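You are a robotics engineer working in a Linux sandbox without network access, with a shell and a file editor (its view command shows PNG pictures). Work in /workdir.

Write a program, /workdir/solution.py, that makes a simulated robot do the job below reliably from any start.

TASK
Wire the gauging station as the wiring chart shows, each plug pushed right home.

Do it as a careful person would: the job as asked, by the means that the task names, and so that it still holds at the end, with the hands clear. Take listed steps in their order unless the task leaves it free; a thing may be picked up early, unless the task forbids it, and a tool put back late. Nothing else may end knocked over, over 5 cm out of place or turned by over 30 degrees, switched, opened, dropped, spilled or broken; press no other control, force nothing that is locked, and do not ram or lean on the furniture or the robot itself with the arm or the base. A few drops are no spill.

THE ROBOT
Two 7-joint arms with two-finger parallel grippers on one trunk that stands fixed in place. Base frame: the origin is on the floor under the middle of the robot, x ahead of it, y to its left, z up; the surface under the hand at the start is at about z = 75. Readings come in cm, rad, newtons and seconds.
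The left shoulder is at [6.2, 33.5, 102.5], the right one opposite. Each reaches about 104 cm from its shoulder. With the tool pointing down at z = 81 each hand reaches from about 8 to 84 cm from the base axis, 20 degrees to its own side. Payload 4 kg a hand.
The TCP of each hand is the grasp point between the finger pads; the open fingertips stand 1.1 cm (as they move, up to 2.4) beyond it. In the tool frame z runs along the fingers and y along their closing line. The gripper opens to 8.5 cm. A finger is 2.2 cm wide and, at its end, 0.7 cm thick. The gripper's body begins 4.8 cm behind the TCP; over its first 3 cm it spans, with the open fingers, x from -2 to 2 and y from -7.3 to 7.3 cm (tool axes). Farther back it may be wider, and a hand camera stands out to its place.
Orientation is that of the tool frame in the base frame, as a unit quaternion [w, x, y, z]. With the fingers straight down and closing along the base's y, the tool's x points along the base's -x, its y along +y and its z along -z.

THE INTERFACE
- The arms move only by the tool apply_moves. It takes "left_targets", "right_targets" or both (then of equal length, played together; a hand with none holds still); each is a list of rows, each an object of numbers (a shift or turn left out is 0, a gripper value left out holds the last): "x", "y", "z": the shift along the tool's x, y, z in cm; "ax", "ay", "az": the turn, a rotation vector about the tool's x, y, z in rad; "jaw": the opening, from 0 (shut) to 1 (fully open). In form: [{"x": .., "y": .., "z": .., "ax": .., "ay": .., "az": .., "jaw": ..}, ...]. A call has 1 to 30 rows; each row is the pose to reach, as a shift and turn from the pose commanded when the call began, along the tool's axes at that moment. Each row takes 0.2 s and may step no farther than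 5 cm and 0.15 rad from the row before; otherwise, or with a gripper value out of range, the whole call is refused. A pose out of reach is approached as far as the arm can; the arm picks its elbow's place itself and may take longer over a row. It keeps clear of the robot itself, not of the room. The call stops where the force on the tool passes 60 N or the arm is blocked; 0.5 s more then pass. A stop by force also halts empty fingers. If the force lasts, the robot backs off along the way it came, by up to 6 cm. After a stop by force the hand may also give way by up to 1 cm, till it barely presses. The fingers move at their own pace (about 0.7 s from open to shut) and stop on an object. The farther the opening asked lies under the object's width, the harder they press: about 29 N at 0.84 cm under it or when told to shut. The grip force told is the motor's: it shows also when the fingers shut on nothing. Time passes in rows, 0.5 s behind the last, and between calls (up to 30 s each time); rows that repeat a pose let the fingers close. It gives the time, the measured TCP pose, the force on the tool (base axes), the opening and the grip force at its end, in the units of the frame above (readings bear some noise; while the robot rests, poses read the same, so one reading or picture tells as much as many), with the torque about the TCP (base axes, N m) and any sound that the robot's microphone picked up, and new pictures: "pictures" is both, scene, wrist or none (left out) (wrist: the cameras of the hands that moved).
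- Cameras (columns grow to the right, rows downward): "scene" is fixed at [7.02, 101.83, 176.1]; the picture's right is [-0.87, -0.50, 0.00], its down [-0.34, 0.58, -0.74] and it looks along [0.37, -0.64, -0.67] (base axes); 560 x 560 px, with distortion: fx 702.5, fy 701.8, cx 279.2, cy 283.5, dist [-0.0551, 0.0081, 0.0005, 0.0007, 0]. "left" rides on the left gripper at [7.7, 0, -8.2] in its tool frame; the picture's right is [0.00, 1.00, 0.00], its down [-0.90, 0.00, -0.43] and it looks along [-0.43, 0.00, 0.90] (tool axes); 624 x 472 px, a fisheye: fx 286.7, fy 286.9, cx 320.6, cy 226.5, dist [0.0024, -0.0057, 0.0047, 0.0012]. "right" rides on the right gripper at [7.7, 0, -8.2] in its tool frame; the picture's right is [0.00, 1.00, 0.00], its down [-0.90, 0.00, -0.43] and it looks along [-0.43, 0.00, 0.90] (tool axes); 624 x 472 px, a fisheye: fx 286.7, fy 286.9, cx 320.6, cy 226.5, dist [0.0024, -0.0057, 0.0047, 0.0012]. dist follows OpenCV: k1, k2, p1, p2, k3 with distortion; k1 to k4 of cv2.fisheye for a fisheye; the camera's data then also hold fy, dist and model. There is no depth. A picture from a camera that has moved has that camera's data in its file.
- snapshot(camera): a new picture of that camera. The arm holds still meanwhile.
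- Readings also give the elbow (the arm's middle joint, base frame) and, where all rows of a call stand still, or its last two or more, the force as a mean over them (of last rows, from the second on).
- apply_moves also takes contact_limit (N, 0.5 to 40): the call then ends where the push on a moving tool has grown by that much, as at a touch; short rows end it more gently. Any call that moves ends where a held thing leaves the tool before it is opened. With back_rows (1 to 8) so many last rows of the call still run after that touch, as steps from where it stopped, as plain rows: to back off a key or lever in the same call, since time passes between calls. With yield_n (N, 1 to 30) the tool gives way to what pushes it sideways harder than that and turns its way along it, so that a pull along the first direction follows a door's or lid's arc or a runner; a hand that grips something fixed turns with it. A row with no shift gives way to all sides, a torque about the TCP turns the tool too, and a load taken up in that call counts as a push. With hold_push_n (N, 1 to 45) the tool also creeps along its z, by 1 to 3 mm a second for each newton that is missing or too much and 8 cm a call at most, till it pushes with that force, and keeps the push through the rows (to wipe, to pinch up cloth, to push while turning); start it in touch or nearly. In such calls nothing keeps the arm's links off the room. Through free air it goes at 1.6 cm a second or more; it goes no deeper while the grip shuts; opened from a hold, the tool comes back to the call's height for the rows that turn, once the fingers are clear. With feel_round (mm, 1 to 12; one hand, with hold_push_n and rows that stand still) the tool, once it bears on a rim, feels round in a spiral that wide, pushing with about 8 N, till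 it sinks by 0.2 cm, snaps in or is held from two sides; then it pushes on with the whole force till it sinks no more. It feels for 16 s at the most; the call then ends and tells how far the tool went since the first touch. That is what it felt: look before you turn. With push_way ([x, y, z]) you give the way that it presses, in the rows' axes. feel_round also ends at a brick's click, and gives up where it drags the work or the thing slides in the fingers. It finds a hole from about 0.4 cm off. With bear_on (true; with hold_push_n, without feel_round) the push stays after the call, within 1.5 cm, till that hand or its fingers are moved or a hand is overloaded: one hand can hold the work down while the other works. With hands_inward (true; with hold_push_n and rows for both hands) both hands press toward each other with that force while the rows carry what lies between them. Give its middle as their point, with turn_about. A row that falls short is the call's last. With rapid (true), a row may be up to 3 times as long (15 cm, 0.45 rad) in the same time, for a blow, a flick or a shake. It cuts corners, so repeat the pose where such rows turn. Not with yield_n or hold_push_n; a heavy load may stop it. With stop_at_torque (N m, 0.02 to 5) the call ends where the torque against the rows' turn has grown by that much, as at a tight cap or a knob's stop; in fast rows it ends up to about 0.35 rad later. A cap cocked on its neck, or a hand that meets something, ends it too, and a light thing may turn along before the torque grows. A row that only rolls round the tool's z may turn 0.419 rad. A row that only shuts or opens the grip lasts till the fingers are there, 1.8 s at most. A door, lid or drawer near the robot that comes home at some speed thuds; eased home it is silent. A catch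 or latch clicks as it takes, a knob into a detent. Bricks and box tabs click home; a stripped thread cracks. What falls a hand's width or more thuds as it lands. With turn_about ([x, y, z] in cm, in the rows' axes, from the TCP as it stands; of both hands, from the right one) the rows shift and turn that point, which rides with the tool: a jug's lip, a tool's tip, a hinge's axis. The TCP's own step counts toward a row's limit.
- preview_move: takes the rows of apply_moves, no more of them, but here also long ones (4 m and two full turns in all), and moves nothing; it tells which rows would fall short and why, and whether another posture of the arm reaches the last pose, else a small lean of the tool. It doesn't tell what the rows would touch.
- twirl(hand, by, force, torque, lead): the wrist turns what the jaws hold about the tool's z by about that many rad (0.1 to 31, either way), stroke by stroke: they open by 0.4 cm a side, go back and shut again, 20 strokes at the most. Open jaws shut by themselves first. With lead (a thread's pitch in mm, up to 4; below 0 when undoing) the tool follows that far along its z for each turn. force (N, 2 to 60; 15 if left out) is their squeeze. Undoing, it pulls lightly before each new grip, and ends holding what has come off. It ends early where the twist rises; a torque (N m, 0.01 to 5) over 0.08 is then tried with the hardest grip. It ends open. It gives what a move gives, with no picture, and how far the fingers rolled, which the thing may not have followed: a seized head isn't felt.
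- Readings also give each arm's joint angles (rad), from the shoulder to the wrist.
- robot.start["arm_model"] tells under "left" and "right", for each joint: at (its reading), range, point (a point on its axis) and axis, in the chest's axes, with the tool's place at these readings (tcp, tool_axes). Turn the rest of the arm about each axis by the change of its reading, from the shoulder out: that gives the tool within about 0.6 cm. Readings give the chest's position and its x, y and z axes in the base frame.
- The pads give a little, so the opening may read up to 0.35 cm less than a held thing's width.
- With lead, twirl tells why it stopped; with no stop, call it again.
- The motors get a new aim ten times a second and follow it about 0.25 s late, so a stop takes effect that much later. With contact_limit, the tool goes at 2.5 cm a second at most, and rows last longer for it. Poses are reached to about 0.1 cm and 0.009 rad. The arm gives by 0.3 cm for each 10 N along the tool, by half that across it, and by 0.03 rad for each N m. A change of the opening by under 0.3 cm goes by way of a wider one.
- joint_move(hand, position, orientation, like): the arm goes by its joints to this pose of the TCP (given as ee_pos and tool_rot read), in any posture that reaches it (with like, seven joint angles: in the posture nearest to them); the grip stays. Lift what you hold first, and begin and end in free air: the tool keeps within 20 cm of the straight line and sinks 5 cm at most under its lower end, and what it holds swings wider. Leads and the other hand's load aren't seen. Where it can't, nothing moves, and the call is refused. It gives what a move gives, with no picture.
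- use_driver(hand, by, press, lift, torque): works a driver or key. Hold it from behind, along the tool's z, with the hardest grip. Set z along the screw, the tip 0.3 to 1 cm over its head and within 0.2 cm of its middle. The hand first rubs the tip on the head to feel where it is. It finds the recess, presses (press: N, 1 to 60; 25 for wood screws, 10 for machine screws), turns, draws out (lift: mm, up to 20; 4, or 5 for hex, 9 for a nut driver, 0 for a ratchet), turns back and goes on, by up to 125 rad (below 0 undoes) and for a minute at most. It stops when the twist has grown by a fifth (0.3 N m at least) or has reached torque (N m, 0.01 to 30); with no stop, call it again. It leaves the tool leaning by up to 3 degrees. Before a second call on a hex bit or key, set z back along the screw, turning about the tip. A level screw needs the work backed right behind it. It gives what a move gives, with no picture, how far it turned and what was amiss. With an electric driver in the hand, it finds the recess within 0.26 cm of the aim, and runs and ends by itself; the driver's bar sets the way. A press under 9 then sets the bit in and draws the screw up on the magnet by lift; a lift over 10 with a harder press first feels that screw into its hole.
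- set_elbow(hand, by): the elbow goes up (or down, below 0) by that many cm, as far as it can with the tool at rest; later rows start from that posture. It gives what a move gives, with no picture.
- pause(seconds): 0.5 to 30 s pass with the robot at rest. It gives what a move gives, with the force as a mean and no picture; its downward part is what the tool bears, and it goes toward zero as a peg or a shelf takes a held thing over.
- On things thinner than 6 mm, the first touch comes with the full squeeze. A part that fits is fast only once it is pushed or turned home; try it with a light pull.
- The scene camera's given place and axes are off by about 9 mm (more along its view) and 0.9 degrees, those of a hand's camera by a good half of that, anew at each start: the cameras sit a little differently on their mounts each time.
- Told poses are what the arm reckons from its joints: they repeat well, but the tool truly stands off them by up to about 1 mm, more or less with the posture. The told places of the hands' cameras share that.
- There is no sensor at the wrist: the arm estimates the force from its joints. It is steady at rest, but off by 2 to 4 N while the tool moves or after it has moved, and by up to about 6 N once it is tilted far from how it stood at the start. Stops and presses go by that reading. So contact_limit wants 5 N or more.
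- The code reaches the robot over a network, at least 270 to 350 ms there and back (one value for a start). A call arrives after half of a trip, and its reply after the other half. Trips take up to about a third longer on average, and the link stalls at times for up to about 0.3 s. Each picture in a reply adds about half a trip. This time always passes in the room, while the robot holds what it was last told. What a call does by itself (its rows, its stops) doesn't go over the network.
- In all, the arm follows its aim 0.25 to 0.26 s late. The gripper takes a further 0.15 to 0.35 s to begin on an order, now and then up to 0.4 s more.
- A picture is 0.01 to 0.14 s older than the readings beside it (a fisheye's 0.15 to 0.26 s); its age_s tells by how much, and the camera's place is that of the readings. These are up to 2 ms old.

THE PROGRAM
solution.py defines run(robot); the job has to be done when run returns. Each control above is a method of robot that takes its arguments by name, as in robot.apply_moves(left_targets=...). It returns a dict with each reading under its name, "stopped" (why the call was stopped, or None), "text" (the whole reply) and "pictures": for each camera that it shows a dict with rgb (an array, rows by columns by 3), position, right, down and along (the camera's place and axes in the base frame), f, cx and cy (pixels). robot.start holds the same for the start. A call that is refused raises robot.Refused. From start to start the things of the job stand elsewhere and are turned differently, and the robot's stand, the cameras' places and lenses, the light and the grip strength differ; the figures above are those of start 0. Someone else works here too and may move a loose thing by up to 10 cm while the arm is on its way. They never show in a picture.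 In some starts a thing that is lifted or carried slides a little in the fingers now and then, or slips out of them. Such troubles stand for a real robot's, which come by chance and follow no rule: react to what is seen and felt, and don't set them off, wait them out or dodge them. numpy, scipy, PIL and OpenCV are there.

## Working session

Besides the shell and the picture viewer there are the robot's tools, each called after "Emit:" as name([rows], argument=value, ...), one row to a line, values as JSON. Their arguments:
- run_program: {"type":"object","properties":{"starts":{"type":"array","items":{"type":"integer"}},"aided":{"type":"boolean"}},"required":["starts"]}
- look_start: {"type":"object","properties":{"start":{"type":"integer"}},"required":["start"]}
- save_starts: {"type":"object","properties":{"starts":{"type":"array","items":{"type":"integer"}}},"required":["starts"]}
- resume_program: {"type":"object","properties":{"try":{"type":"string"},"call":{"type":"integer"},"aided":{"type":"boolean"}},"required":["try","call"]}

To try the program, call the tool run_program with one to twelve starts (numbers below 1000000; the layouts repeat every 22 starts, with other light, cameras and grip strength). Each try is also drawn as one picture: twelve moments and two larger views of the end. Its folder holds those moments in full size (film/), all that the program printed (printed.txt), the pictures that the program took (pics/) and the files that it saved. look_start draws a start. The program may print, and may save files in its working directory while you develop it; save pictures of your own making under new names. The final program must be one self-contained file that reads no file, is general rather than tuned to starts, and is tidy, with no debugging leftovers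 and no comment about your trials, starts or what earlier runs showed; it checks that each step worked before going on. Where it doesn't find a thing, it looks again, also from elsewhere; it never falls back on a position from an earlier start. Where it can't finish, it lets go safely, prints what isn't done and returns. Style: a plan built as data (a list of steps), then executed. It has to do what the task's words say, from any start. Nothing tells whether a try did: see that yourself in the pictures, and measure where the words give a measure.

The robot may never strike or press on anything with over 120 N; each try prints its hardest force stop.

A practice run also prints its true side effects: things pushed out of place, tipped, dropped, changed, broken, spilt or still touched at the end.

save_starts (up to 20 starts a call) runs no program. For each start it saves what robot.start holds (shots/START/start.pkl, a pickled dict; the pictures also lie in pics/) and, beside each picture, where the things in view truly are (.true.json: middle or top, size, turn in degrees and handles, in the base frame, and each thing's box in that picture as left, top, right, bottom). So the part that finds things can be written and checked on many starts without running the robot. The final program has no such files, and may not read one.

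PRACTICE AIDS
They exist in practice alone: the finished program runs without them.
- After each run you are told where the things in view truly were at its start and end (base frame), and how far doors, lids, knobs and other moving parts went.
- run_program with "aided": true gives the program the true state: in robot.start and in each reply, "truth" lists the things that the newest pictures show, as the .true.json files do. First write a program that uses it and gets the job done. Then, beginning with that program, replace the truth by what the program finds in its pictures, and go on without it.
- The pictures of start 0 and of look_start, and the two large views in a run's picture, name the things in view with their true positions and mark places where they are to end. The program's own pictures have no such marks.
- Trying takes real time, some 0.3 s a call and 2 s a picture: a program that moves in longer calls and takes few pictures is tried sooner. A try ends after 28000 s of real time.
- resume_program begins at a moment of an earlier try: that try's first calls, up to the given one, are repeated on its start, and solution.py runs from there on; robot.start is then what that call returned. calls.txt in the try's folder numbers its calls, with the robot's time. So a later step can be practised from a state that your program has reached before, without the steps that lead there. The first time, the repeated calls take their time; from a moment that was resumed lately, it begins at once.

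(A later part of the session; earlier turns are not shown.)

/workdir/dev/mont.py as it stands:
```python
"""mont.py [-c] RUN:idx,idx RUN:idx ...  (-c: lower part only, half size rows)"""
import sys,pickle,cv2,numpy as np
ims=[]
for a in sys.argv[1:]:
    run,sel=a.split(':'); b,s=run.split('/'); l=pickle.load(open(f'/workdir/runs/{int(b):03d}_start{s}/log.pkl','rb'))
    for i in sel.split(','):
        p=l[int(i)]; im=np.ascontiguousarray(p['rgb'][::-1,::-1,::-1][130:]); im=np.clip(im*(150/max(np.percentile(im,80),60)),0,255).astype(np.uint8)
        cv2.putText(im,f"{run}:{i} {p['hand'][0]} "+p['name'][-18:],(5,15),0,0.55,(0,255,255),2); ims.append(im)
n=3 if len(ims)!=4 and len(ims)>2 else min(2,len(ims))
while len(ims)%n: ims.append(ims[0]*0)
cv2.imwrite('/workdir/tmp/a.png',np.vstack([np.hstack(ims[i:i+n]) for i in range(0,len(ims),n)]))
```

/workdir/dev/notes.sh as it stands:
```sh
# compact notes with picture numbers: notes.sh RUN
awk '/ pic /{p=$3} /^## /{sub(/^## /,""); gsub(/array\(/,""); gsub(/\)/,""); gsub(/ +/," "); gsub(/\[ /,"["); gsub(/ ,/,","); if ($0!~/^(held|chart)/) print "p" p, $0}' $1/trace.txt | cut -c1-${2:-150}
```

Emit:
run_program(starts=[44,48,49,57,64,65,46,50,53,56,60,61])

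```text
start 44: the program ran to its end; ended at 862 s after 351 calls; force stops 0; side effects: none; picture: runs/015_start44/film.png
truly, at the start (base frame, cm): green lead middle [44.4, 24.0, 75.2]; green plug middle [50.5, 50.8, 75.7], turned -52.0 degrees; green plug middle [38.3, -2.8, 75.7], turned -79.0 degrees; white lead middle [46.1, 0.3, 75.2]; white plug middle [47.1, 28.0, 75.7], turned -111.0 degrees; white plug middle [45.3, -27.3, 75.7], turned -44.0 degrees; red lead middle [53.5, 12.1, 75.3]; red plug middle [54.2, 39.4, 75.7], turned -4.0 degrees; red plug middle [53.1, -15.2, 75.7], turned -150.0 degrees; blue lead middle [55.3, -2.8, 75.3]; blue plug middle [54.3, 24.3, 75.8], turned -157.0 degrees; blue plug middle [55.6, -30.1, 75.7], turned -48.0 degrees; black lead middle [65.7, 18.0, 75.2]; black plug middle [66.3, 45.7, 75.7], turned -63.0 degrees; black plug middle [65.1, -9.7, 75.7], turned -101.0 degrees; yellow lead middle [69.0, -7.4, 75.2]
truly, at the end (base frame, cm): green lead middle [55.5, 25.3, 76.9]; green plug middle [69.8, 32.6, 79.0], turned 89.0 degrees; green plug middle [69.8, 19.0, 79.0], turned -98.0 degrees; white lead middle [55.7, -4.6, 76.8]; white plug middle [70.0, 3.0, 79.0], turned 129.0 degrees; white plug middle [70.0, -11.0, 79.0], turned 104.0 degrees; red lead middle [56.5, 26.2, 76.7]; red plug middle [69.8, 40.2, 79.0], turned -90.0 degrees; red plug middle [69.8, 15.0, 79.0], turned -84.0 degrees; blue lead middle [55.8, 18.6, 77.1]; blue plug middle [69.8, 28.8, 79.0], turned -90.0 degrees; blue plug middle [69.8, 11.0, 79.0], turned -86.0 degrees; black lead middle [56.0, -12.9, 77.0]; black plug middle [70.0, -1.0, 79.0], turned -90.0 degrees; black plug middle [70.0, -22.0, 79.0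], turned 114.0 degrees; yellow lead middle [59.2, 19.0, 77.3]
Done: every plug is home.

start 48: the program ran to its end; ended at 891 s after 354 calls; force stops 0; side effects: none; picture: runs/015_start48/film.png
truly, at the start (base frame, cm): green lead middle [31.6, 1.9, 75.2]; green plug middle [33.9, 29.3, 75.7], turned -44.0 degrees; green plug middle [29.3, -25.5, 75.7], turned -71.0 degrees; white lead middle [33.4, -10.3, 75.2]; white plug middle [36.6, 17.2, 75.7], turned -115.0 degrees; white plug middle [30.2, -37.8, 75.7], turned -49.0 degrees; red lead middle [38.3, -7.9, 75.2]; red plug middle [41.3, 19.4, 75.7], turned -51.0 degrees; red plug middle [35.3, -35.2, 75.7], turned -54.0 degrees; blue lead middle [46.2, -15.3, 75.2]; blue plug middle [46.1, 12.2, 75.7], turned -103.0 degrees; blue plug middle [46.3, -42.7, 75.7], turned -67.0 degrees; black lead middle [52.9, -0.6, 75.2]; black plug middle [47.6, 26.6, 75.7], turned -48.0 degrees; black plug middle [58.1, -27.8, 75.7], turned -135.0 degrees; yellow lead middle [57.8, -18.7, 75.2]
truly, at the end (base frame, cm): green lead middle [45.6, 9.9, 77.0]; green plug middle [59.7, 17.6, 79.1], turned 172.0 degrees; green plug middle [59.7, 4.0, 79.1], turned -31.0 degrees; white lead middle [45.7, -19.6, 76.8]; white plug middle [60.0, -12.0, 79.0], turned -125.0 degrees; white plug middle [60.0, -26.0, 79.0], turned -87.0 degrees; red lead middle [46.5, 11.6, 76.8]; red plug middle [59.7, 25.2, 79.1], turned -92.0 degrees; red plug middle [59.7, 0.0, 79.1], turned 27.0 degrees; blue lead middle [45.8, 3.2, 77.2]; blue plug middle [59.7, 13.8, 79.1], turned -88.0 degrees; blue plug middle [59.7, -4.0, 79.1], turned 0.0 degrees; black lead middle [46.0, -28.0, 77.0]; black plug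 middle [60.0, -16.0, 79.0], turned -90.0 degrees; black plug middle [60.0, -37.0, 79.0], turned -41.0 degrees; yellow lead middle [52.6, 4.8, 77.0]
Done: every plug is home.

start 49: the program ran to its end; ended at 957 s after 386 calls; force stops 0; side effects: none; picture: runs/015_start49/film.png
truly, at the start (base frame, cm): green lead middle [33.8, -0.1, 75.2]; green plug middle [36.3, 27.3, 75.7], turned 136.0 degrees; green plug middle [29.9, -27.2, 75.7], turned -15.0 degrees; white lead middle [34.0, -13.4, 75.2]; white plug middle [36.7, 14.1, 75.7], turned -74.0 degrees; white plug middle [31.1, -41.0, 75.7], turned -57.0 degrees; red lead middle [50.2, -1.7, 75.2]; red plug middle [45.2, 25.2, 75.7], turned -122.0 degrees; red plug middle [55.1, -28.6, 75.7], turned -22.0 degrees; blue lead middle [58.2, -15.9, 75.2]; blue plug middle [57.9, 11.6, 75.7], turned -103.0 degrees; blue plug middle [58.5, -43.3, 75.7], turned -67.0 degrees; black lead middle [48.5, -13.2, 75.2]; black plug middle [48.0, 13.9, 75.7], turned -103.0 degrees; black plug middle [48.2, -40.7, 75.7], turned -142.0 degrees; yellow lead middle [46.7, -7.3, 75.3]
truly, at the end (base frame, cm): green lead middle [45.6, 10.5, 76.8]; green plug middle [59.7, 17.6, 79.0], turned 154.0 degrees; green plug middle [59.7, 4.0, 79.1], turned 32.0 degrees; white lead middle [45.7, -19.9, 76.8]; white plug middle [60.0, -12.0, 79.0], turned -118.0 degrees; white plug middle [60.0, -26.0, 79.0], turned -84.0 degrees; red lead middle [48.1, 9.2, 76.9]; red plug middle [59.7, 25.1, 79.0], turned -89.0 degrees; red plug middle [59.7, -0.1, 79.0], turned -98.0 degrees; blue lead middle [51.4, -1.7, 76.8]; blue plug middle [59.7, 13.8, 79.1], turned -88.0 degrees; blue plug middle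 [59.7, -4.0, 79.1], turned 52.0 degrees; black lead middle [46.0, -26.7, 76.9]; black plug middle [60.0, -16.0, 79.0], turned 91.0 degrees; black plug middle [60.0, -37.0, 79.0], turned 168.0 degrees; yellow lead middle [47.1, 6.1, 76.9]
the yellow plug is not where it can be taken
Done: every plug is home.

start 57: the program ran to its end; ended at 1005 s after 410 calls; force stops 0; side effects: none; picture: runs/015_start57/film.png
truly, at the start (base frame, cm): green lead middle [43.0, 6.7, 75.2]; green plug middle [47.2, 33.8, 75.7], turned -48.0 degrees; green plug middle [38.7, -20.5, 75.7], turned -75.0 degrees; white lead middle [48.6, -10.9, 75.2]; white plug middle [47.8, 16.8, 75.7], turned -107.0 degrees; white plug middle [49.5, -38.6, 75.7], turned -40.0 degrees; red lead middle [62.2, 8.7, 75.3]; red plug middle [56.8, 35.5, 75.7], turned -159.0 degrees; red plug middle [67.7, -18.2, 75.7], turned 0.0 degrees; blue lead middle [61.8, -20.6, 75.3]; blue plug middle [67.5, 6.1, 75.7], turned -177.0 degrees; blue plug middle [56.3, -47.4, 75.7], turned -23.0 degrees; black lead middle [62.4, -5.1, 75.4]; black plug middle [67.2, 22.2, 75.7], turned -8.0 degrees; black plug middle [57.5, -32.4, 75.7], turned 175.0 degrees; yellow lead middle [59.4, -12.6, 75.4]
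truly, at the end (base frame, cm): green lead middle [55.7, 9.0, 77.0]; green plug middle [69.7, 17.6, 79.1], turned -167.0 degrees; green plug middle [69.8, 4.0, 79.0], turned 57.0 degrees; white lead middle [55.7, -19.6, 76.7]; white plug middle [70.0, -12.0, 79.0], turned -116.0 degrees; white plug middle [70.0, -26.0, 79.0], turned -81.0 degrees; red lead middle [66.2, 16.3, 79.8]; red plug middle [69.7, 25.3, 79.0], turned 49.0 degrees; red plug middle [69.7, 0.1, 79.0], turned 112.0 degrees; blue lead middle [56.6, 3.6, 76.8]; blue plug middle [69.7, 13.9, 79.1], turned 122.0 degrees; blue plug middle [69.7, -4.0, 79.1], turned 45.0 degrees; black lead middle [56.2, -28.7, 76.9]; black plug middle [70.0, -16.0, 79.0], turned -90.0 degrees; black plug middle [70.0, -37.0, 79.0], turned -104.0 degrees; yellow lead middle [57.1, 5.5, 77.2]
truly, parts that move: brown mailer right inner wall turns from 90 (shut) to 0 (open) degrees: -0 at the start, -0 to -0 on the way, -0 at the end
the blue plug is not where it can be taken
Done: every plug is home.

start 64: the program ran to its end; ended at 922 s after 378 calls; force stops 0; side effects: none; picture: runs/015_start64/film.png
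truly, at the start (base frame, cm): green lead middle [35.8, -4.5, 75.2]; green plug middle [37.0, 23.0, 75.7], turned -42.0 degrees; green plug middle [34.7, -31.9, 75.7], turned -69.0 degrees; white lead middle [52.6, -12.1, 75.2]; white plug middle [52.2, 15.6, 75.7], turned -109.0 degrees; white plug middle [53.2, -39.8, 75.7], turned -41.0 degrees; red lead middle [44.1, 9.9, 75.2]; red plug middle [41.0, 37.2, 75.7], turned -38.0 degrees; red plug middle [47.2, -17.4, 75.7], turned -41.0 degrees; blue lead middle [62.5, -2.9, 75.2]; blue plug middle [61.0, 24.5, 75.7], turned -100.0 degrees; blue plug middle [63.9, -30.4, 75.7], turned -65.0 degrees; black lead middle [57.6, 19.4, 75.2]; black plug middle [61.7, 46.8, 75.7], turned -69.0 degrees; black plug middle [54.8, -8.1, 75.7], turned -150.0 degrees; yellow lead middle [64.5, -12.1, 75.2]
truly, at the end (base frame, cm): green lead middle [50.5, 20.4, 76.9]; green plug middle [64.7, 27.6, 79.1], turned 173.0 degrees; green plug middle [64.7, 14.0, 79.1], turned 51.0 degrees; white lead middle [50.7, -10.0, 76.8]; white plug middle [65.0, -2.0, 79.0], turned -91.0 degrees; white plug middle [65.0, -16.0, 79.0], turned 74.0 degrees; red lead middle [51.5, 21.8, 76.7]; red plug middle [64.7, 35.2, 79.1], turned -92.0 degrees; red plug middle [64.7, 10.0, 79.0], turned 54.0 degrees; blue lead middle [58.9, 7.5, 76.4]; blue plug middle [64.8, 23.8, 79.1], turned 92.0 degrees; blue plug middle [64.8, 6.0, 79.0], turned -1.0 degrees; black lead middle [50.9, -17.0, 76.6]; black plug middle [65.0, -6.0, 79.0], turned 17.0 degrees; black plug middle [65.0, -27.0, 79.0], turned 109.0 degrees; yellow lead middle [54.7, 14.3, 76.5]
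Done: every plug is home.

start 65: the program ran to its end; ended at 862 s after 339 calls; force stops 0; side effects: none; picture: runs/015_start65/film.png
truly, at the start (base frame, cm): green lead middle [30.1, -8.6, 75.2]; green plug middle [29.0, 18.8, 75.7], turned -37.0 degrees; green plug middle [31.1, -36.1, 75.7], turned -64.0 degrees; white lead middle [35.1, -17.9, 75.2]; white plug middle [37.7, 9.7, 75.7], turned -114.0 degrees; white plug middle [32.7, -45.5, 75.7], turned -47.0 degrees; red lead middle [39.7, 4.0, 75.2]; red plug middle [36.8, 31.4, 75.7], turned -38.0 degrees; red plug middle [42.5, -23.3, 75.7], turned -42.0 degrees; blue lead middle [43.7, -5.4, 75.2]; blue plug middle [43.2, 22.1, 75.7], turned -102.0 degrees; blue plug middle [44.2, -32.9, 75.7], turned -66.0 degrees; black lead middle [54.5, 7.2, 75.2]; black plug middle [52.7, 34.6, 75.7], turned -99.0 degrees; black plug middle [56.7, -20.1, 75.7], turned -29.0 degrees; yellow lead middle [51.7, -18.9, 75.3]
truly, at the end (base frame, cm): green lead middle [45.8, 9.4, 77.0]; green plug middle [59.7, 17.6, 79.1], turned 131.0 degrees; green plug middle [59.8, 4.0, 79.0], turned -70.0 degrees; white lead middle [45.7, -19.9, 76.7]; white plug middle [60.0, -12.0, 79.0], turned -113.0 degrees; white plug middle [60.0, -26.0, 79.0], turned -63.0 degrees; red lead middle [46.5, 11.8, 76.8]; red plug middle [59.7, 25.2, 79.0], turned -91.0 degrees; red plug middle [59.7, 0.0, 79.1], turned 2.0 degrees; blue lead middle [46.1, 6.4, 76.7]; blue plug middle [59.8, 13.8, 79.0], turned -91.0 degrees; blue plug middle [59.7, -4.0, 79.0], turned -14.0 degrees; black lead middle [49.5, -29.9, 76.9]; black plug middle [60.0, -16.0, 79.0], turned 90.0 degrees; black plug middle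 [60.0, -37.0, 79.0], turned 86.0 degrees; yellow lead middle [48.2, 4.5, 76.6]
Done: every plug is home.

start 46: the program ran to its end; ended at 1917 s after 717 calls; force stops 2, the hardest at 60 N; side effects: none; picture: runs/015_start46/film.png
truly, at the start (base frame, cm): green lead middle [30.6, -10.8, 75.2]; green plug middle [28.9, 16.6, 75.7], turned -36.0 degrees; green plug middle [32.2, -38.2, 75.7], turned -63.0 degrees; white lead middle [42.1, -20.2, 75.2]; white plug middle [37.0, 7.0, 75.7], turned -132.0 degrees; white plug middle [47.2, -47.4, 75.7], turned -20.0 degrees; red lead middle [39.2, 3.4, 75.3]; red plug middle [36.7, 30.8, 75.7], turned -6.0 degrees; red plug middle [41.2, -24.0, 75.7], turned -61.0 degrees; blue lead middle [56.2, -23.0, 75.3]; blue plug middle [54.4, 4.3, 76.1], turned 8.0 degrees; blue plug middle [57.2, -50.4, 75.7], turned -176.0 degrees; black lead middle [55.7, 2.9, 75.3]; black plug middle [53.2, 30.3, 75.7], turned -31.0 degrees; black plug middle [57.2, -24.2, 75.7], turned -13.0 degrees; yellow lead middle [52.6, -11.4, 75.3]
truly, at the end (base frame, cm): green lead middle [45.8, 10.0, 76.9]; green plug middle [59.8, 17.6, 79.0], turned -105.0 degrees; green plug middle [59.7, 4.0, 79.1], turned -45.0 degrees; white lead middle [45.7, -20.1, 76.9]; white plug middle [60.0, -12.0, 79.0], turned -90.0 degrees; white plug middle [60.0, -26.0, 79.0], turned 27.0 degrees; red lead middle [46.5, 12.0, 76.7]; red plug middle [59.7, 25.2, 79.0], turned -88.0 degrees; red plug middle [59.7, 0.0, 79.0], turned -30.0 degrees; blue lead middle [54.3, 11.4, 78.6]; blue plug middle [57.9, 19.5, 75.7], turned 88.0 degrees; blue plug middle [59.7, -3.9, 79.0], turned -155.0 degrees; black lead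 middle [45.9, -27.1, 76.8]; black plug middle [60.0, -16.0, 79.0], turned -90.0 degrees; black plug middle [60.0, -37.0, 79.0], turned -93.0 degrees; yellow lead middle [47.0, 5.9, 76.0]
the blue plug is not where it can be taken
no loose blue plug is in sight
the yellow plug lies where the fingers cannot get at it
Not done: probe B, probe D

start 50: the program ran to its end; ended at 1742 s after 704 calls; force stops 0; side effects: none; picture: runs/015_start50/film.png
truly, at the start (base frame, cm): green lead middle [30.8, 14.1, 75.2]; green plug middle [31.4, 41.6, 75.7], turned -40.0 degrees; green plug middle [30.2, -13.4, 75.7], turned -68.0 degrees; white lead middle [38.9, -8.2, 75.2]; white plug middle [38.2, 19.5, 75.7], turned -107.0 degrees; white plug middle [39.7, -35.9, 75.7], turned -41.0 degrees; red lead middle [49.4, 12.7, 75.4]; red plug middle [42.4, 39.1, 75.7], turned -166.0 degrees; red plug middle [55.6, -13.9, 75.8], turned 11.0 degrees; blue lead middle [44.5, 0.3, 75.3]; blue plug middle [46.2, 27.7, 75.7], turned -96.0 degrees; blue plug middle [43.5, -27.2, 75.7], turned -76.0 degrees; black lead middle [48.6, 15.8, 75.2]; black plug middle [48.2, 43.5, 75.7], turned -11.0 degrees; black plug middle [49.0, -11.8, 75.7], turned -93.0 degrees; yellow lead middle [53.4, -3.5, 75.2]
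truly, at the end (base frame, cm): green lead middle [53.5, 11.3, 78.9]; green plug middle [59.7, 27.6, 79.1], turned -136.0 degrees; green plug middle [59.7, 14.0, 79.0], turned -176.0 degrees; white lead middle [46.1, -7.4, 76.7]; white plug middle [60.0, -1.9, 79.0], turned 87.0 degrees; white plug middle [60.0, -16.0, 79.0], turned -148.0 degrees; red lead middle [56.4, 21.4, 80.9]; red plug middle [59.5, 35.2, 79.0], turned -59.0 degrees; red plug middle [59.8, 10.0, 79.0], turned 90.0 degrees; blue lead middle [53.0, 13.4, 79.3]; blue plug middle [59.7, 23.8, 79.1], turned -166.0 degrees; blue plug middle [59.5, 6.0, 78.9], turned 134.0 degrees; black lead middle [45.9, -17.4, 76.7]; black plug middle [60.0, -6.0, 79.0], turned -90.0 degrees; black plug middle [60.0, -27.0, 79.0], turned 89.0 degrees; yellow lead middle [53.1, 13.4, 77.6]
the red plug is not where it can be taken
the red plug lies where the fingers cannot get at it
the blue plug did not snap into probe D
no loose blue plug is in sight
the white plug is not where it can be taken
the yellow plug lies where the fingers cannot get at it
Not done: probe B

start 53: the program ran to its end; ended at 821 s after 323 calls; force stops 0; side effects: none; picture: runs/015_start53/film.png
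truly, at the start (base frame, cm): green lead middle [34.3, 7.4, 75.2]; green plug middle [34.7, 34.9, 75.7], turned -40.0 degrees; green plug middle [33.0, -20.0, 75.7], turned -22.0 degrees; white lead middle [35.5, -6.9, 75.2]; white plug middle [37.2, 20.8, 75.7], turned -111.0 degrees; white plug middle [33.8, -34.5, 75.7], turned -53.0 degrees; red lead middle [40.6, 3.2, 75.2]; red plug middle [38.1, 30.5, 75.7], turned -39.0 degrees; red plug middle [43.0, -24.2, 75.7], turned -43.0 degrees; blue lead middle [53.8, -23.2, 75.2]; blue plug middle [55.2, 4.2, 75.7], turned -44.0 degrees; blue plug middle [52.4, -50.7, 75.7], turned -73.0 degrees; black lead middle [49.0, 6.7, 75.3]; black plug middle [42.7, 33.6, 75.7], turned -61.0 degrees; black plug middle [55.5, -20.1, 75.7], turned -81.0 degrees; yellow lead middle [50.8, -6.5, 75.3]
truly, at the end (base frame, cm): green lead middle [45.6, 9.8, 76.9]; green plug middle [59.7, 17.6, 79.1], turned -126.0 degrees; green plug middle [59.7, 4.0, 79.1], turned 55.0 degrees; white lead middle [45.7, -19.7, 76.8]; white plug middle [60.0, -12.0, 79.0], turned -122.0 degrees; white plug middle [60.0, -26.0, 79.0], turned -42.0 degrees; red lead middle [46.6, 11.4, 76.7]; red plug middle [59.7, 25.2, 79.1], turned -92.0 degrees; red plug middle [59.8, 0.0, 79.0], turned 48.0 degrees; blue lead middle [51.0, -0.7, 76.7]; blue plug middle [59.7, 13.8, 79.1], turned 92.0 degrees; blue plug middle [59.8, -4.0, 79.0], turned 32.0 degrees; black lead middle [45.9, -27.5, 76.8]; black plug middle [60.0, -16.0, 79.0], turned -90.0 degrees; black plug middle [60.0, -37.0, 79.0], turned -92.0 degrees; yellow lead middle [47.6, 5.6, 77.3]
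Done: every plug is home.

start 56: the program ran to its end; ended at 1200 s after 451 calls; force stops 0; side effects: none; picture: runs/015_start56/film.png
truly, at the start (base frame, cm): green lead middle [35.3, 4.4, 75.2]; green plug middle [37.2, 31.8, 75.7], turned -43.0 degrees; green plug middle [33.4, -23.0, 75.7], turned -70.0 degrees; white lead middle [44.8, 4.6, 75.2]; white plug middle [43.5, 31.9, 75.7], turned -90.0 degrees; white plug middle [46.6, -22.9, 75.7], turned -141.0 degrees; red lead middle [41.1, 14.2, 75.7]; red plug middle [41.0, 41.5, 75.7], turned -3.0 degrees; red plug middle [45.9, -12.6, 76.0], turned -162.0 degrees; blue lead middle [51.8, -0.3, 75.2]; blue plug middle [51.9, 27.2, 75.7], turned -104.0 degrees; blue plug middle [51.7, -27.8, 75.7], turned -68.0 degrees; black lead middle [57.9, 25.5, 75.2]; black plug middle [62.2, 52.8, 75.7], turned -71.0 degrees; black plug middle [53.7, -1.9, 75.7], turned -108.0 degrees; yellow lead middle [61.2, 3.2, 75.2]
truly, at the end (base frame, cm): green lead middle [50.7, 25.0, 77.0]; green plug middle [64.7, 32.6, 79.1], turned -132.0 degrees; green plug middle [64.8, 19.0, 79.0], turned -84.0 degrees; white lead middle [50.9, -5.9, 76.8]; white plug middle [65.0, 3.0, 79.0], turned 140.0 degrees; white plug middle [65.0, -11.0, 79.0], turned -84.0 degrees; red lead middle [51.4, 27.2, 77.0]; red plug middle [64.7, 40.2, 79.0], turned 29.0 degrees; red plug middle [64.7, 15.0, 79.1], turned -92.0 degrees; blue lead middle [52.3, 15.2, 77.5]; blue plug middle [64.7, 28.8, 79.1], turned -90.0 degrees; blue plug middle [64.8, 11.0, 79.1], turned 60.0 degrees; black lead middle [51.6, -8.4, 76.9]; black plug middle [65.0, -1.0, 79.0], turned -87.0 degrees; black plug middle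 [65.0, -22.0, 79.0], turned 104.0 degrees; yellow lead middle [54.4, 20.3, 77.4]
the blue plug is not where it can be taken
no loose blue plug is in sight
Done: every plug is home.

start 60: the program ran to its end; ended at 1345 s after 563 calls; force stops 0; side effects: none; picture: runs/015_start60/film.png
truly, at the start (base frame, cm): green lead middle [36.1, 19.3, 75.2]; green plug middle [39.6, 46.5, 75.7], turned -46.0 degrees; green plug middle [32.6, -8.0, 75.7], turned -74.0 degrees; white lead middle [36.7, -6.7, 75.2]; white plug middle [39.1, 20.9, 75.7], turned -113.0 degrees; white plug middle [34.5, -34.3, 75.7], turned -47.0 degrees; red lead middle [42.4, 10.9, 75.2]; red plug middle [43.2, 38.4, 75.7], turned -46.0 degrees; red plug middle [41.7, -16.5, 75.7], turned -49.0 degrees; blue lead middle [53.5, -3.7, 75.2]; blue plug middle [58.4, 23.4, 75.7], turned -106.0 degrees; blue plug middle [48.6, -30.7, 75.7], turned -99.0 degrees; black lead middle [46.5, 1.5, 75.2]; black plug middle [49.0, 29.1, 75.7], turned -68.0 degrees; black plug middle [43.9, -26.0, 75.7], turned -105.0 degrees; yellow lead middle [51.4, 4.6, 75.2]
truly, at the end (base frame, cm): green lead middle [48.2, 20.0, 77.0]; green plug middle [59.7, 32.6, 79.0], turned -154.0 degrees; green plug middle [59.7, 18.9, 79.0], turned 18.0 degrees; white lead middle [45.7, -4.4, 76.8]; white plug middle [60.0, 3.0, 79.0], turned 109.0 degrees; white plug middle [60.0, -11.0, 79.0], turned 38.0 degrees; red lead middle [48.9, 22.6, 76.7]; red plug middle [59.7, 40.2, 79.0], turned -90.0 degrees; red plug middle [59.7, 14.9, 79.0], turned 78.0 degrees; blue lead middle [47.2, 19.6, 78.1]; blue plug middle [59.7, 28.8, 79.0], turned -90.0 degrees; blue plug middle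 [59.8, 11.0, 79.0], turned -102.0 degrees; black lead middle [52.4, -3.1, 77.6]; black plug middle [60.0, -1.0, 79.0], turned 99.0 degrees; black plug middle [60.0, -21.9, 79.0], turned -99.0 degrees; yellow lead middle [51.8, 9.2, 75.8]
the yellow plug is not where it can be taken
the yellow plug lies where the fingers cannot get at it
the black plug is not where it can be taken
the white plug is not where it can be taken
Not done: probe B

start 61: the program ran to its end; ended at 742 s after 304 calls; force stops 0; side effects: none; picture: runs/015_start61/film.png
truly, at the start (base frame, cm): green lead middle [42.6, 14.1, 75.3]; green plug middle [46.0, 41.3, 75.7], turned -165.0 degrees; green plug middle [39.2, -13.1, 75.7], turned -24.0 degrees; white lead middle [41.5, -6.5, 75.2]; white plug middle [36.3, 20.6, 75.7], turned -136.0 degrees; white plug middle [46.8, -33.7, 75.7], turned -17.0 degrees; red lead middle [48.9, 6.4, 75.2]; red plug middle [50.5, 33.8, 75.7], turned -83.0 degrees; red plug middle [47.4, -21.1, 75.7], turned -52.0 degrees; blue lead middle [53.9, -12.9, 75.3]; blue plug middle [48.3, 14.1, 75.8], turned -75.0 degrees; blue plug middle [59.1, -39.9, 75.7], turned 4.0 degrees; black lead middle [58.5, 10.9, 75.2]; black plug middle [61.8, 38.2, 75.7], turned -52.0 degrees; black plug middle [56.5, -16.6, 75.7], turned -39.0 degrees; yellow lead middle [55.1, 1.6, 75.3]
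truly, at the end (base frame, cm): green lead middle [50.5, 19.6, 77.2]; green plug middle [64.7, 27.6, 79.1], turned -92.0 degrees; green plug middle [64.7, 14.0, 79.1], turned -5.0 degrees; white lead middle [50.7, -9.9, 76.8]; white plug middle [65.0, -2.0, 79.0], turned -172.0 degrees; white plug middle [65.0, -16.0, 79.0], turned -59.0 degrees; red lead middle [52.2, 19.2, 77.3]; red plug middle [64.7, 35.2, 79.0], turned -90.0 degrees; red plug middle [64.7, 10.0, 79.1], turned 2.0 degrees; blue lead middle [50.7, 15.8, 77.0]; blue plug middle [64.7, 23.8, 79.0], turned -89.0 degrees; blue plug middle [64.8, 6.0, 79.0], turned 70.0 degrees; black lead middle [50.9, -16.9, 76.8]; black plug middle [65.0, -6.0, 79.0], turned -90.0 degrees; black plug middle [65.0, -27.0, 79.0], turned 94.0 degrees; yellow lead middle [52.0, 17.1, 76.8]
Done: every plug is home.
```

```bash
cd /workdir; for s in 60 46; do echo == $s; sh dev/notes.sh runs/015_start$s 110 | awk '{k=$0; sub(/^p[0-9]+ /,"",k); if (!(k in seen) || k !~ /lies where|no loose/) print; seen[k]=1}' | grep -v -E 'grip False 0.0 0.15 0.0 1\.(4|39|41)$' | head -78; done
```

```text
== 60
p15 draw out blue [[71.16, 12.8, -1.75, 0.89], [16.81, 3.1, 1.37, 0.86]]
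p15 rake blue [16.81 3.1 1.37 1.45 0. 0.74]
p16 draw out blue [[16.42, 5.56, 1.51, 0.93], [71.16, 12.8, -1.75, 0.89]]
p16 rake blue [16.42 5.56 1.51 2.56 0. 0. ]
p17 draw out blue [[16.24, 9.21, 1.6, 0.96], [71.16, 12.8, -1.75, 0.89]]
p17 draw out yellow [[8.03, 8.04, 1.19, 0.95], [62.71, 15., -1.89, 0.73]]
p17 draw out red [[1.6, 18.3, 1.54, 0.96], [57.16, 19.77, -1.6, 0.9 ]]
p17 draw out green [[48.55, 28.9, -1.72, 0.94], [-6.59, 21.8, 1.46, 0.92]]
p17 draw out black [[11.14, 12.4, 1.43, 0.91], [66.22, 17.53, -1.66, 0.91]]
p17 draw out white [[74.51, 27., -1.66, 0.96], [19.35, 22.57, 1.54, 0.83]]
p17 blue unit 3 [[71.16, 12.8, -1.75, 0.89], [16.24, 9.21, 1.6, 0.96]]
p18 hover blue ([-2.6, 0.23, 0. ], 0.0, 0.96
p19 hover blue ([0., -0., 0.], 0.0, 0.98
p19 grip False 0.0 0.45 0.01 1.39
p20 insert unit 3 True [0.36 0.02 0.02]
p20 blue probe D [[16.24, 9.21, 1.6, 0.96]]
p21 hover blue ([1.22, -2.82, 0. ], -0.23, 0.96
p22 hover blue ([0.1, 0.1, 0. ], -0.03, 0.96
p22 grip False 0.0 0.15 -0.03 1.39
p23 insert probe D True [0.28 -0.01 -0.02]
p23 yellow unit 4 [[62.73, 14.9, -1.95, 0.8 ], [8.03, 8.04, 1.19, 0.95]]
p24 hover yellow ([-0.03, -0.13, 0. ], 0.03, 0.96
p24 the yellow plug is not where it can be taken
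p24 yellow unit 4 [[62.86, 14.93, -1.92, 0.96], [8.03, 8.04, 1.19, 0.95]]
p24 rake yellow [62.86 14.93 -1.92 11.93 0. 0. ]
p25 yellow unit 4 [[61.31, 18.75, -1.98, 0.9 ], [8.03, 8.04, 1.19, 0.95]]
p26 hover yellow ([-0.21, -0.31, 0. ], -0.05, 0.89
p26 grip False 0.0 0.45 0.04 1.39
p27 insert unit 4 True [0.35 -0.01 0.04]
p27 yellow probe B [[8.03, 8.04, 1.19, 0.95]]
p28 hover yellow ([1.32, -2.6, 0. ], 0.14, 0.87
p28 the yellow plug is not where it can be taken
p28 yellow probe B [[10.63, 6.72, 1.34, 0.87]]
p28 the yellow plug lies where the fingers cannot get at it
p28 yellow probe B [[10.63, 6.72, 1.34, 0.87]]
p28 yellow probe B [[10.63, 6.72, 1.34, 0.87]]
p28 yellow probe B [[10.63, 6.72, 1.34, 0.87]]
p28 yellow probe B [[10.63, 6.72, 1.34, 0.87]]
p28 red unit 2 [[57.07, 19.75, -1.63, 0.94], [1.66, 18.34, 1.57, 0.91]]
p29 hover red ([0., -0.12, 0. ], 0.03, 0.92
p29 grip False 0.0 0.45 -0.0 1.39
p30 insert unit 2 True [0.44 -0.02 0.06]
p30 red probe A [[1.66, 18.34, 1.57, 0.91]]
p31 hover red ([-0.77, -3.39, 0. ], 0.06, 0.98
p32 hover red ([0.03, 0.07, 0. ], 0.0, 0.96
p32 grip False 0.0 0.15 0.02 1.39
p33 insert probe A True [0.24 -0.04 -0.01]
p35 green unit 1 [[48.28, 28.8, -1.69, 0.89], [-6.41, 21.8, 1.46, 0.95]]
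p36 hover green ([-0.03, -0.37, 0. ], 0.0, 0.96
p36 grip False 0.0 0.15 0.02 1.39
p37 insert unit 1 True [0.35 -0.01 0.08]
p37 green probe C [[-6.41, 21.8, 1.46, 0.95]]
p38 hover green ([-0.43, -2.72, 0. ], -0.06, 0.97
p39 hover green ([0., 0.1, 0. ], 0.0, 0.97
p39 grip False 0.0 0.15 0.03 1.39
p40 insert probe C True [0.32 -0.01 0.02]
p40 black start sensor [[65.51, 21.13, -1.83, 0.92], [11.36, 12.47, 1.46, 0.83]]
p41 hover black None
p41 the black plug is not where it can be taken
p43 black start sensor [[65.51, 21.2, -1.86, 0.92], [11.37, 12.42, 1.46, 0.81]]
p44 hover black None
p44 the black plug is not where it can be taken
p46 black start sensor [[65.54, 21.13, -1.83, 0.93], [11.39, 12.4, 1.43, 0.82]]
p47 hover black None
p47 the black plug is not where it can be taken
p49 black start sensor [[65.55, 21.2, -1.83, 0.92], [11.44, 12.42, 1.43, 0.82]]
p50 hover black None
p50 the black plug is not where it can be taken
p52 black start sensor [[65.51, 21.2, -1.86, 0.94], [11.44, 12.42, 1.43, 0.82]]
p53 hover black None
p53 the black plug is not where it can be taken
p55 black start sensor [[65.51, 21.2, -1.86, 0.92], [11.36, 12.47, 1.46, 0.8 ]]
p56 hover black None
p56 the black plug is not where it can be taken
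p58 black unit start [[11.43, 12.4, 1.43, 0.82], [65.51, 21.2, -1.86, 0.91]]
p59 hover black ([0.01, 0.37, 0. ], 0.03, 0.93
p59 grip False 0.0 0.15 0.75 2.59
p59 comb 1 0.0
== 46
p16 draw out blue [[75.62, 4.37, -1.51, 0.81], [20.34, 7.07, 1.72, 0.8 ]]
p16 rake blue [20.34 7.07 1.71 4.07 0. 0. ]
p17 draw out blue [[21.19, 11.54, 1.92, 0.98], [75.62, 4.37, -1.51, 0.81]]
p17 draw out yellow [[10.03, 5.46, 1.08, 0.93], [63.6, 12.43, -1.69, 0.84]]
p17 rake yellow [10.03 5.46 1.08 2.46 0. 0. ]
p18 draw out yellow [[9.33, 9.31, 1.48, 0.98], [63.6, 12.43, -1.69, 0.84]]
p18 draw out red [[49.19, 20.35, -1.51, 0.96], [-5.94, 24.76, 1.69, 0.94]]
p18 draw out green [[8.32, 32.58, 1.69, 0.97], [63.49, 29.33, -1.54, 0.96]]
p18 draw out black [[49.02, 4.29, -1.75, 0.93], [-5.23, 8.26, 1.6, 0.93]]
p18 rake black [49.02 4.29 -1.75 2.09 0. 0. ]
p19 draw out black [[-5.23, 8.26, 1.6, 0.93], [49.44, 8.95, -1.66, 0.81]]
p19 draw out white [[72.58, 14.34, -1.4, 0.93], [17.92, 24.57, 1.78, 0.91]]
p20 blue unit 3 [[74.81, 4.42, -1.4, 0.87], [20.66, 11.75, 1.92, 0.79]]
p21 hover blue ([0.1, -0.27, 0. ], -0.03, 0.97
p21 grip False 0.0 0.15 -0.0 1.39
p22 insert unit 3 True [0.4 0.1 0.15]
p22 blue probe D [[20.66, 11.75, 1.92, 0.79]]
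p23 hover blue ([-1.27, -1.93, 0. ], 0.2, 0.97
p24 hover blue ([0., 0.1, 0. ], 0.0, 0.97
p24 grip False 0.0 0.15 0.2 1.39
p25 insert probe D True [0.42 0.06 0.11]
p27 yellow unit 4 [[63.7, 12.41, -1.69, 0.85], [9.39, 9.33, 1.43, 0.83]]
p28 hover yellow ([-0.1, -0.27, 0. ], -0.03, 0.98
p28 grip False 0.0 0.15 -0.01 1.39
p29 insert unit 4 True [0.38 0.05 0.14]
p29 yellow probe B [[9.39, 9.33, 1.43, 0.83]]
p30 hover yellow ([1.4, -2.88, 0. ], -0.14, 0.71
p31 hover yellow ([0., -0.06, 0. ], 0.0, 0.76
p32 hover yellow ([0., 0.04, 0. ], 0.0, 0.75
p33 hover yellow ([-0.06, -0.05, 0. ], 0.03, 0.72
p33 grip False -0.1 0.15 0.03 1.39
p34 insert probe B True [0.3 0.06 0.04]
p34 red unit 2 [[49.06, 20.32, -1.48, 0.91], [-5.83, 24.78, 1.69, 0.97]]
p35 hover red ([-0.04, -0.37, 0. ], 0.0, 0.98
p35 grip False 0.0 0.15 0.05 1.39
p36 insert unit 2 True [0.4 0.06 0.14]
p36 red probe A [[-5.83, 24.78, 1.69, 0.97]]
p37 hover red ([-0.3, -2.7, 0. ], 0.03, 0.98
p38 hover red ([0., 0.14, 0. ], -0.03, 0.97
p38 grip False 0.0 0.15 0.02 1.39
p39 insert probe A True [0.47 0.09 0.08]
p40 green unit 1 [[63.37, 29.35, -1.51, 0.96], [8.46, 32.57, 1.66, 0.96]]
p41 hover green ([-0.03, -0.28, 0. ], 0.0, 0.98
p41 grip False -0.1 0.15 0.01 1.39
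p42 insert unit 1 True [0.37 0.07 0.06]
p42 green probe C [[8.46, 32.57, 1.66, 0.96]]
p43 hover green ([-0.1, -2.42, 0. ], -0.23, 0.98
p44 hover green ([0.1, 0.1, 0. ], -0.03, 0.97
p44 grip False 0.0 0.15 0.01 1.39
p45 insert probe C True [0.42 0.08 0.1 ]
p45 black start sensor [[47.68, 9.6, -1.08, 0.85], [-5.51, 8.28, 1.46, 0.97]]
p46 hover black ([0.2, -0.14, 0. ], -0.03, 0.81
p46 grip False 0.0 0.15 0.04 1.39
p46 tow [75.1 14.03 39.99] [-1. 0. -1.]
p47 insert start sensor True [0.3 -0. 0.15]
p48 black unit start [[39.47, 14.04, 1.49, 0.96]]
p49 hover black ([0.27, 0.25, 0. ], -0.03, 0.9
p49 grip False 0.0 0.15 0.06 1.39
p50 insert unit start True [0.33 0.05 0.1 ]
p50 white signal lamp [[72.53, 14.42, -1.4, 0.96], [17.73, 24.55, 1.75, 0.95]]
p51 hover white ([0., -0.05, 0. ], 0.0, 0.93
p51 grip False 0.0 0.15 0.04 1.39
p51 tow [75.06 18.62 40.03] [-0.8 -1.3 -1.3]
p52 insert signal lamp True [0.28 0.02 0.16]
p53 white unit lamp [[40.8, 23.35, 1.66, 0.84]]
p54 hover white ([0.07, 0.11, 0. ], 0.01, 0.69
p54 grip False 0.0 0.15 -0.0 1.39
p55 insert unit lamp True [0.41 0.02 0.13]
p59 inspect ['probe C', 'probe D'] ['probe B']
p65 rock [0. -0.13 -0.09] 0.0 0.0 False [-21.5 4.2 16.5]
p65 rock [0. -0.13 -0.09] 0.1 0.0 False [-29.7 5.8 31.9]
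p65 rock [0. -0.13 -0.09] -0.1 0.0 False [-19.3 8.4 30.5]
p65 rock [0. -0.13 -0.09] 0.0 0.08 False [-30.6 10.5 37.5]
p65 rock [0. -0.13 -0.09] 0.0 -0.08 False [-26.3 12.2 42.3]
p65 rock [0. -0.13 -0.09] 0.2 0.0 False [0.5 2.2 2. ]
p66 draw out green [[9.64, 2.27, 0.26, 0.93]]
p66 rake green [9.64 2.27 0.26 1.45 0. 0.85]
p67 draw out green [[9.32, 8.89, 0.03, 0.99]]
```

```bash
cd /workdir && python dev/mont.py 15/46:30,33,34,56,57,58 && cp tmp/a.png tmp/a1.png && python dev/mont.py 15/60:17,21,28,41,40,29; grep -n -E 'pic (5[5-9]) ' runs/015_start46/trace.txt
```

```text
403:324 pic 55 right insert
413:332 pic 56 right inspect
415:334 pic 57 right inspect
419:338 pic 58 left inspect
421:340 pic 59 left inspect
```

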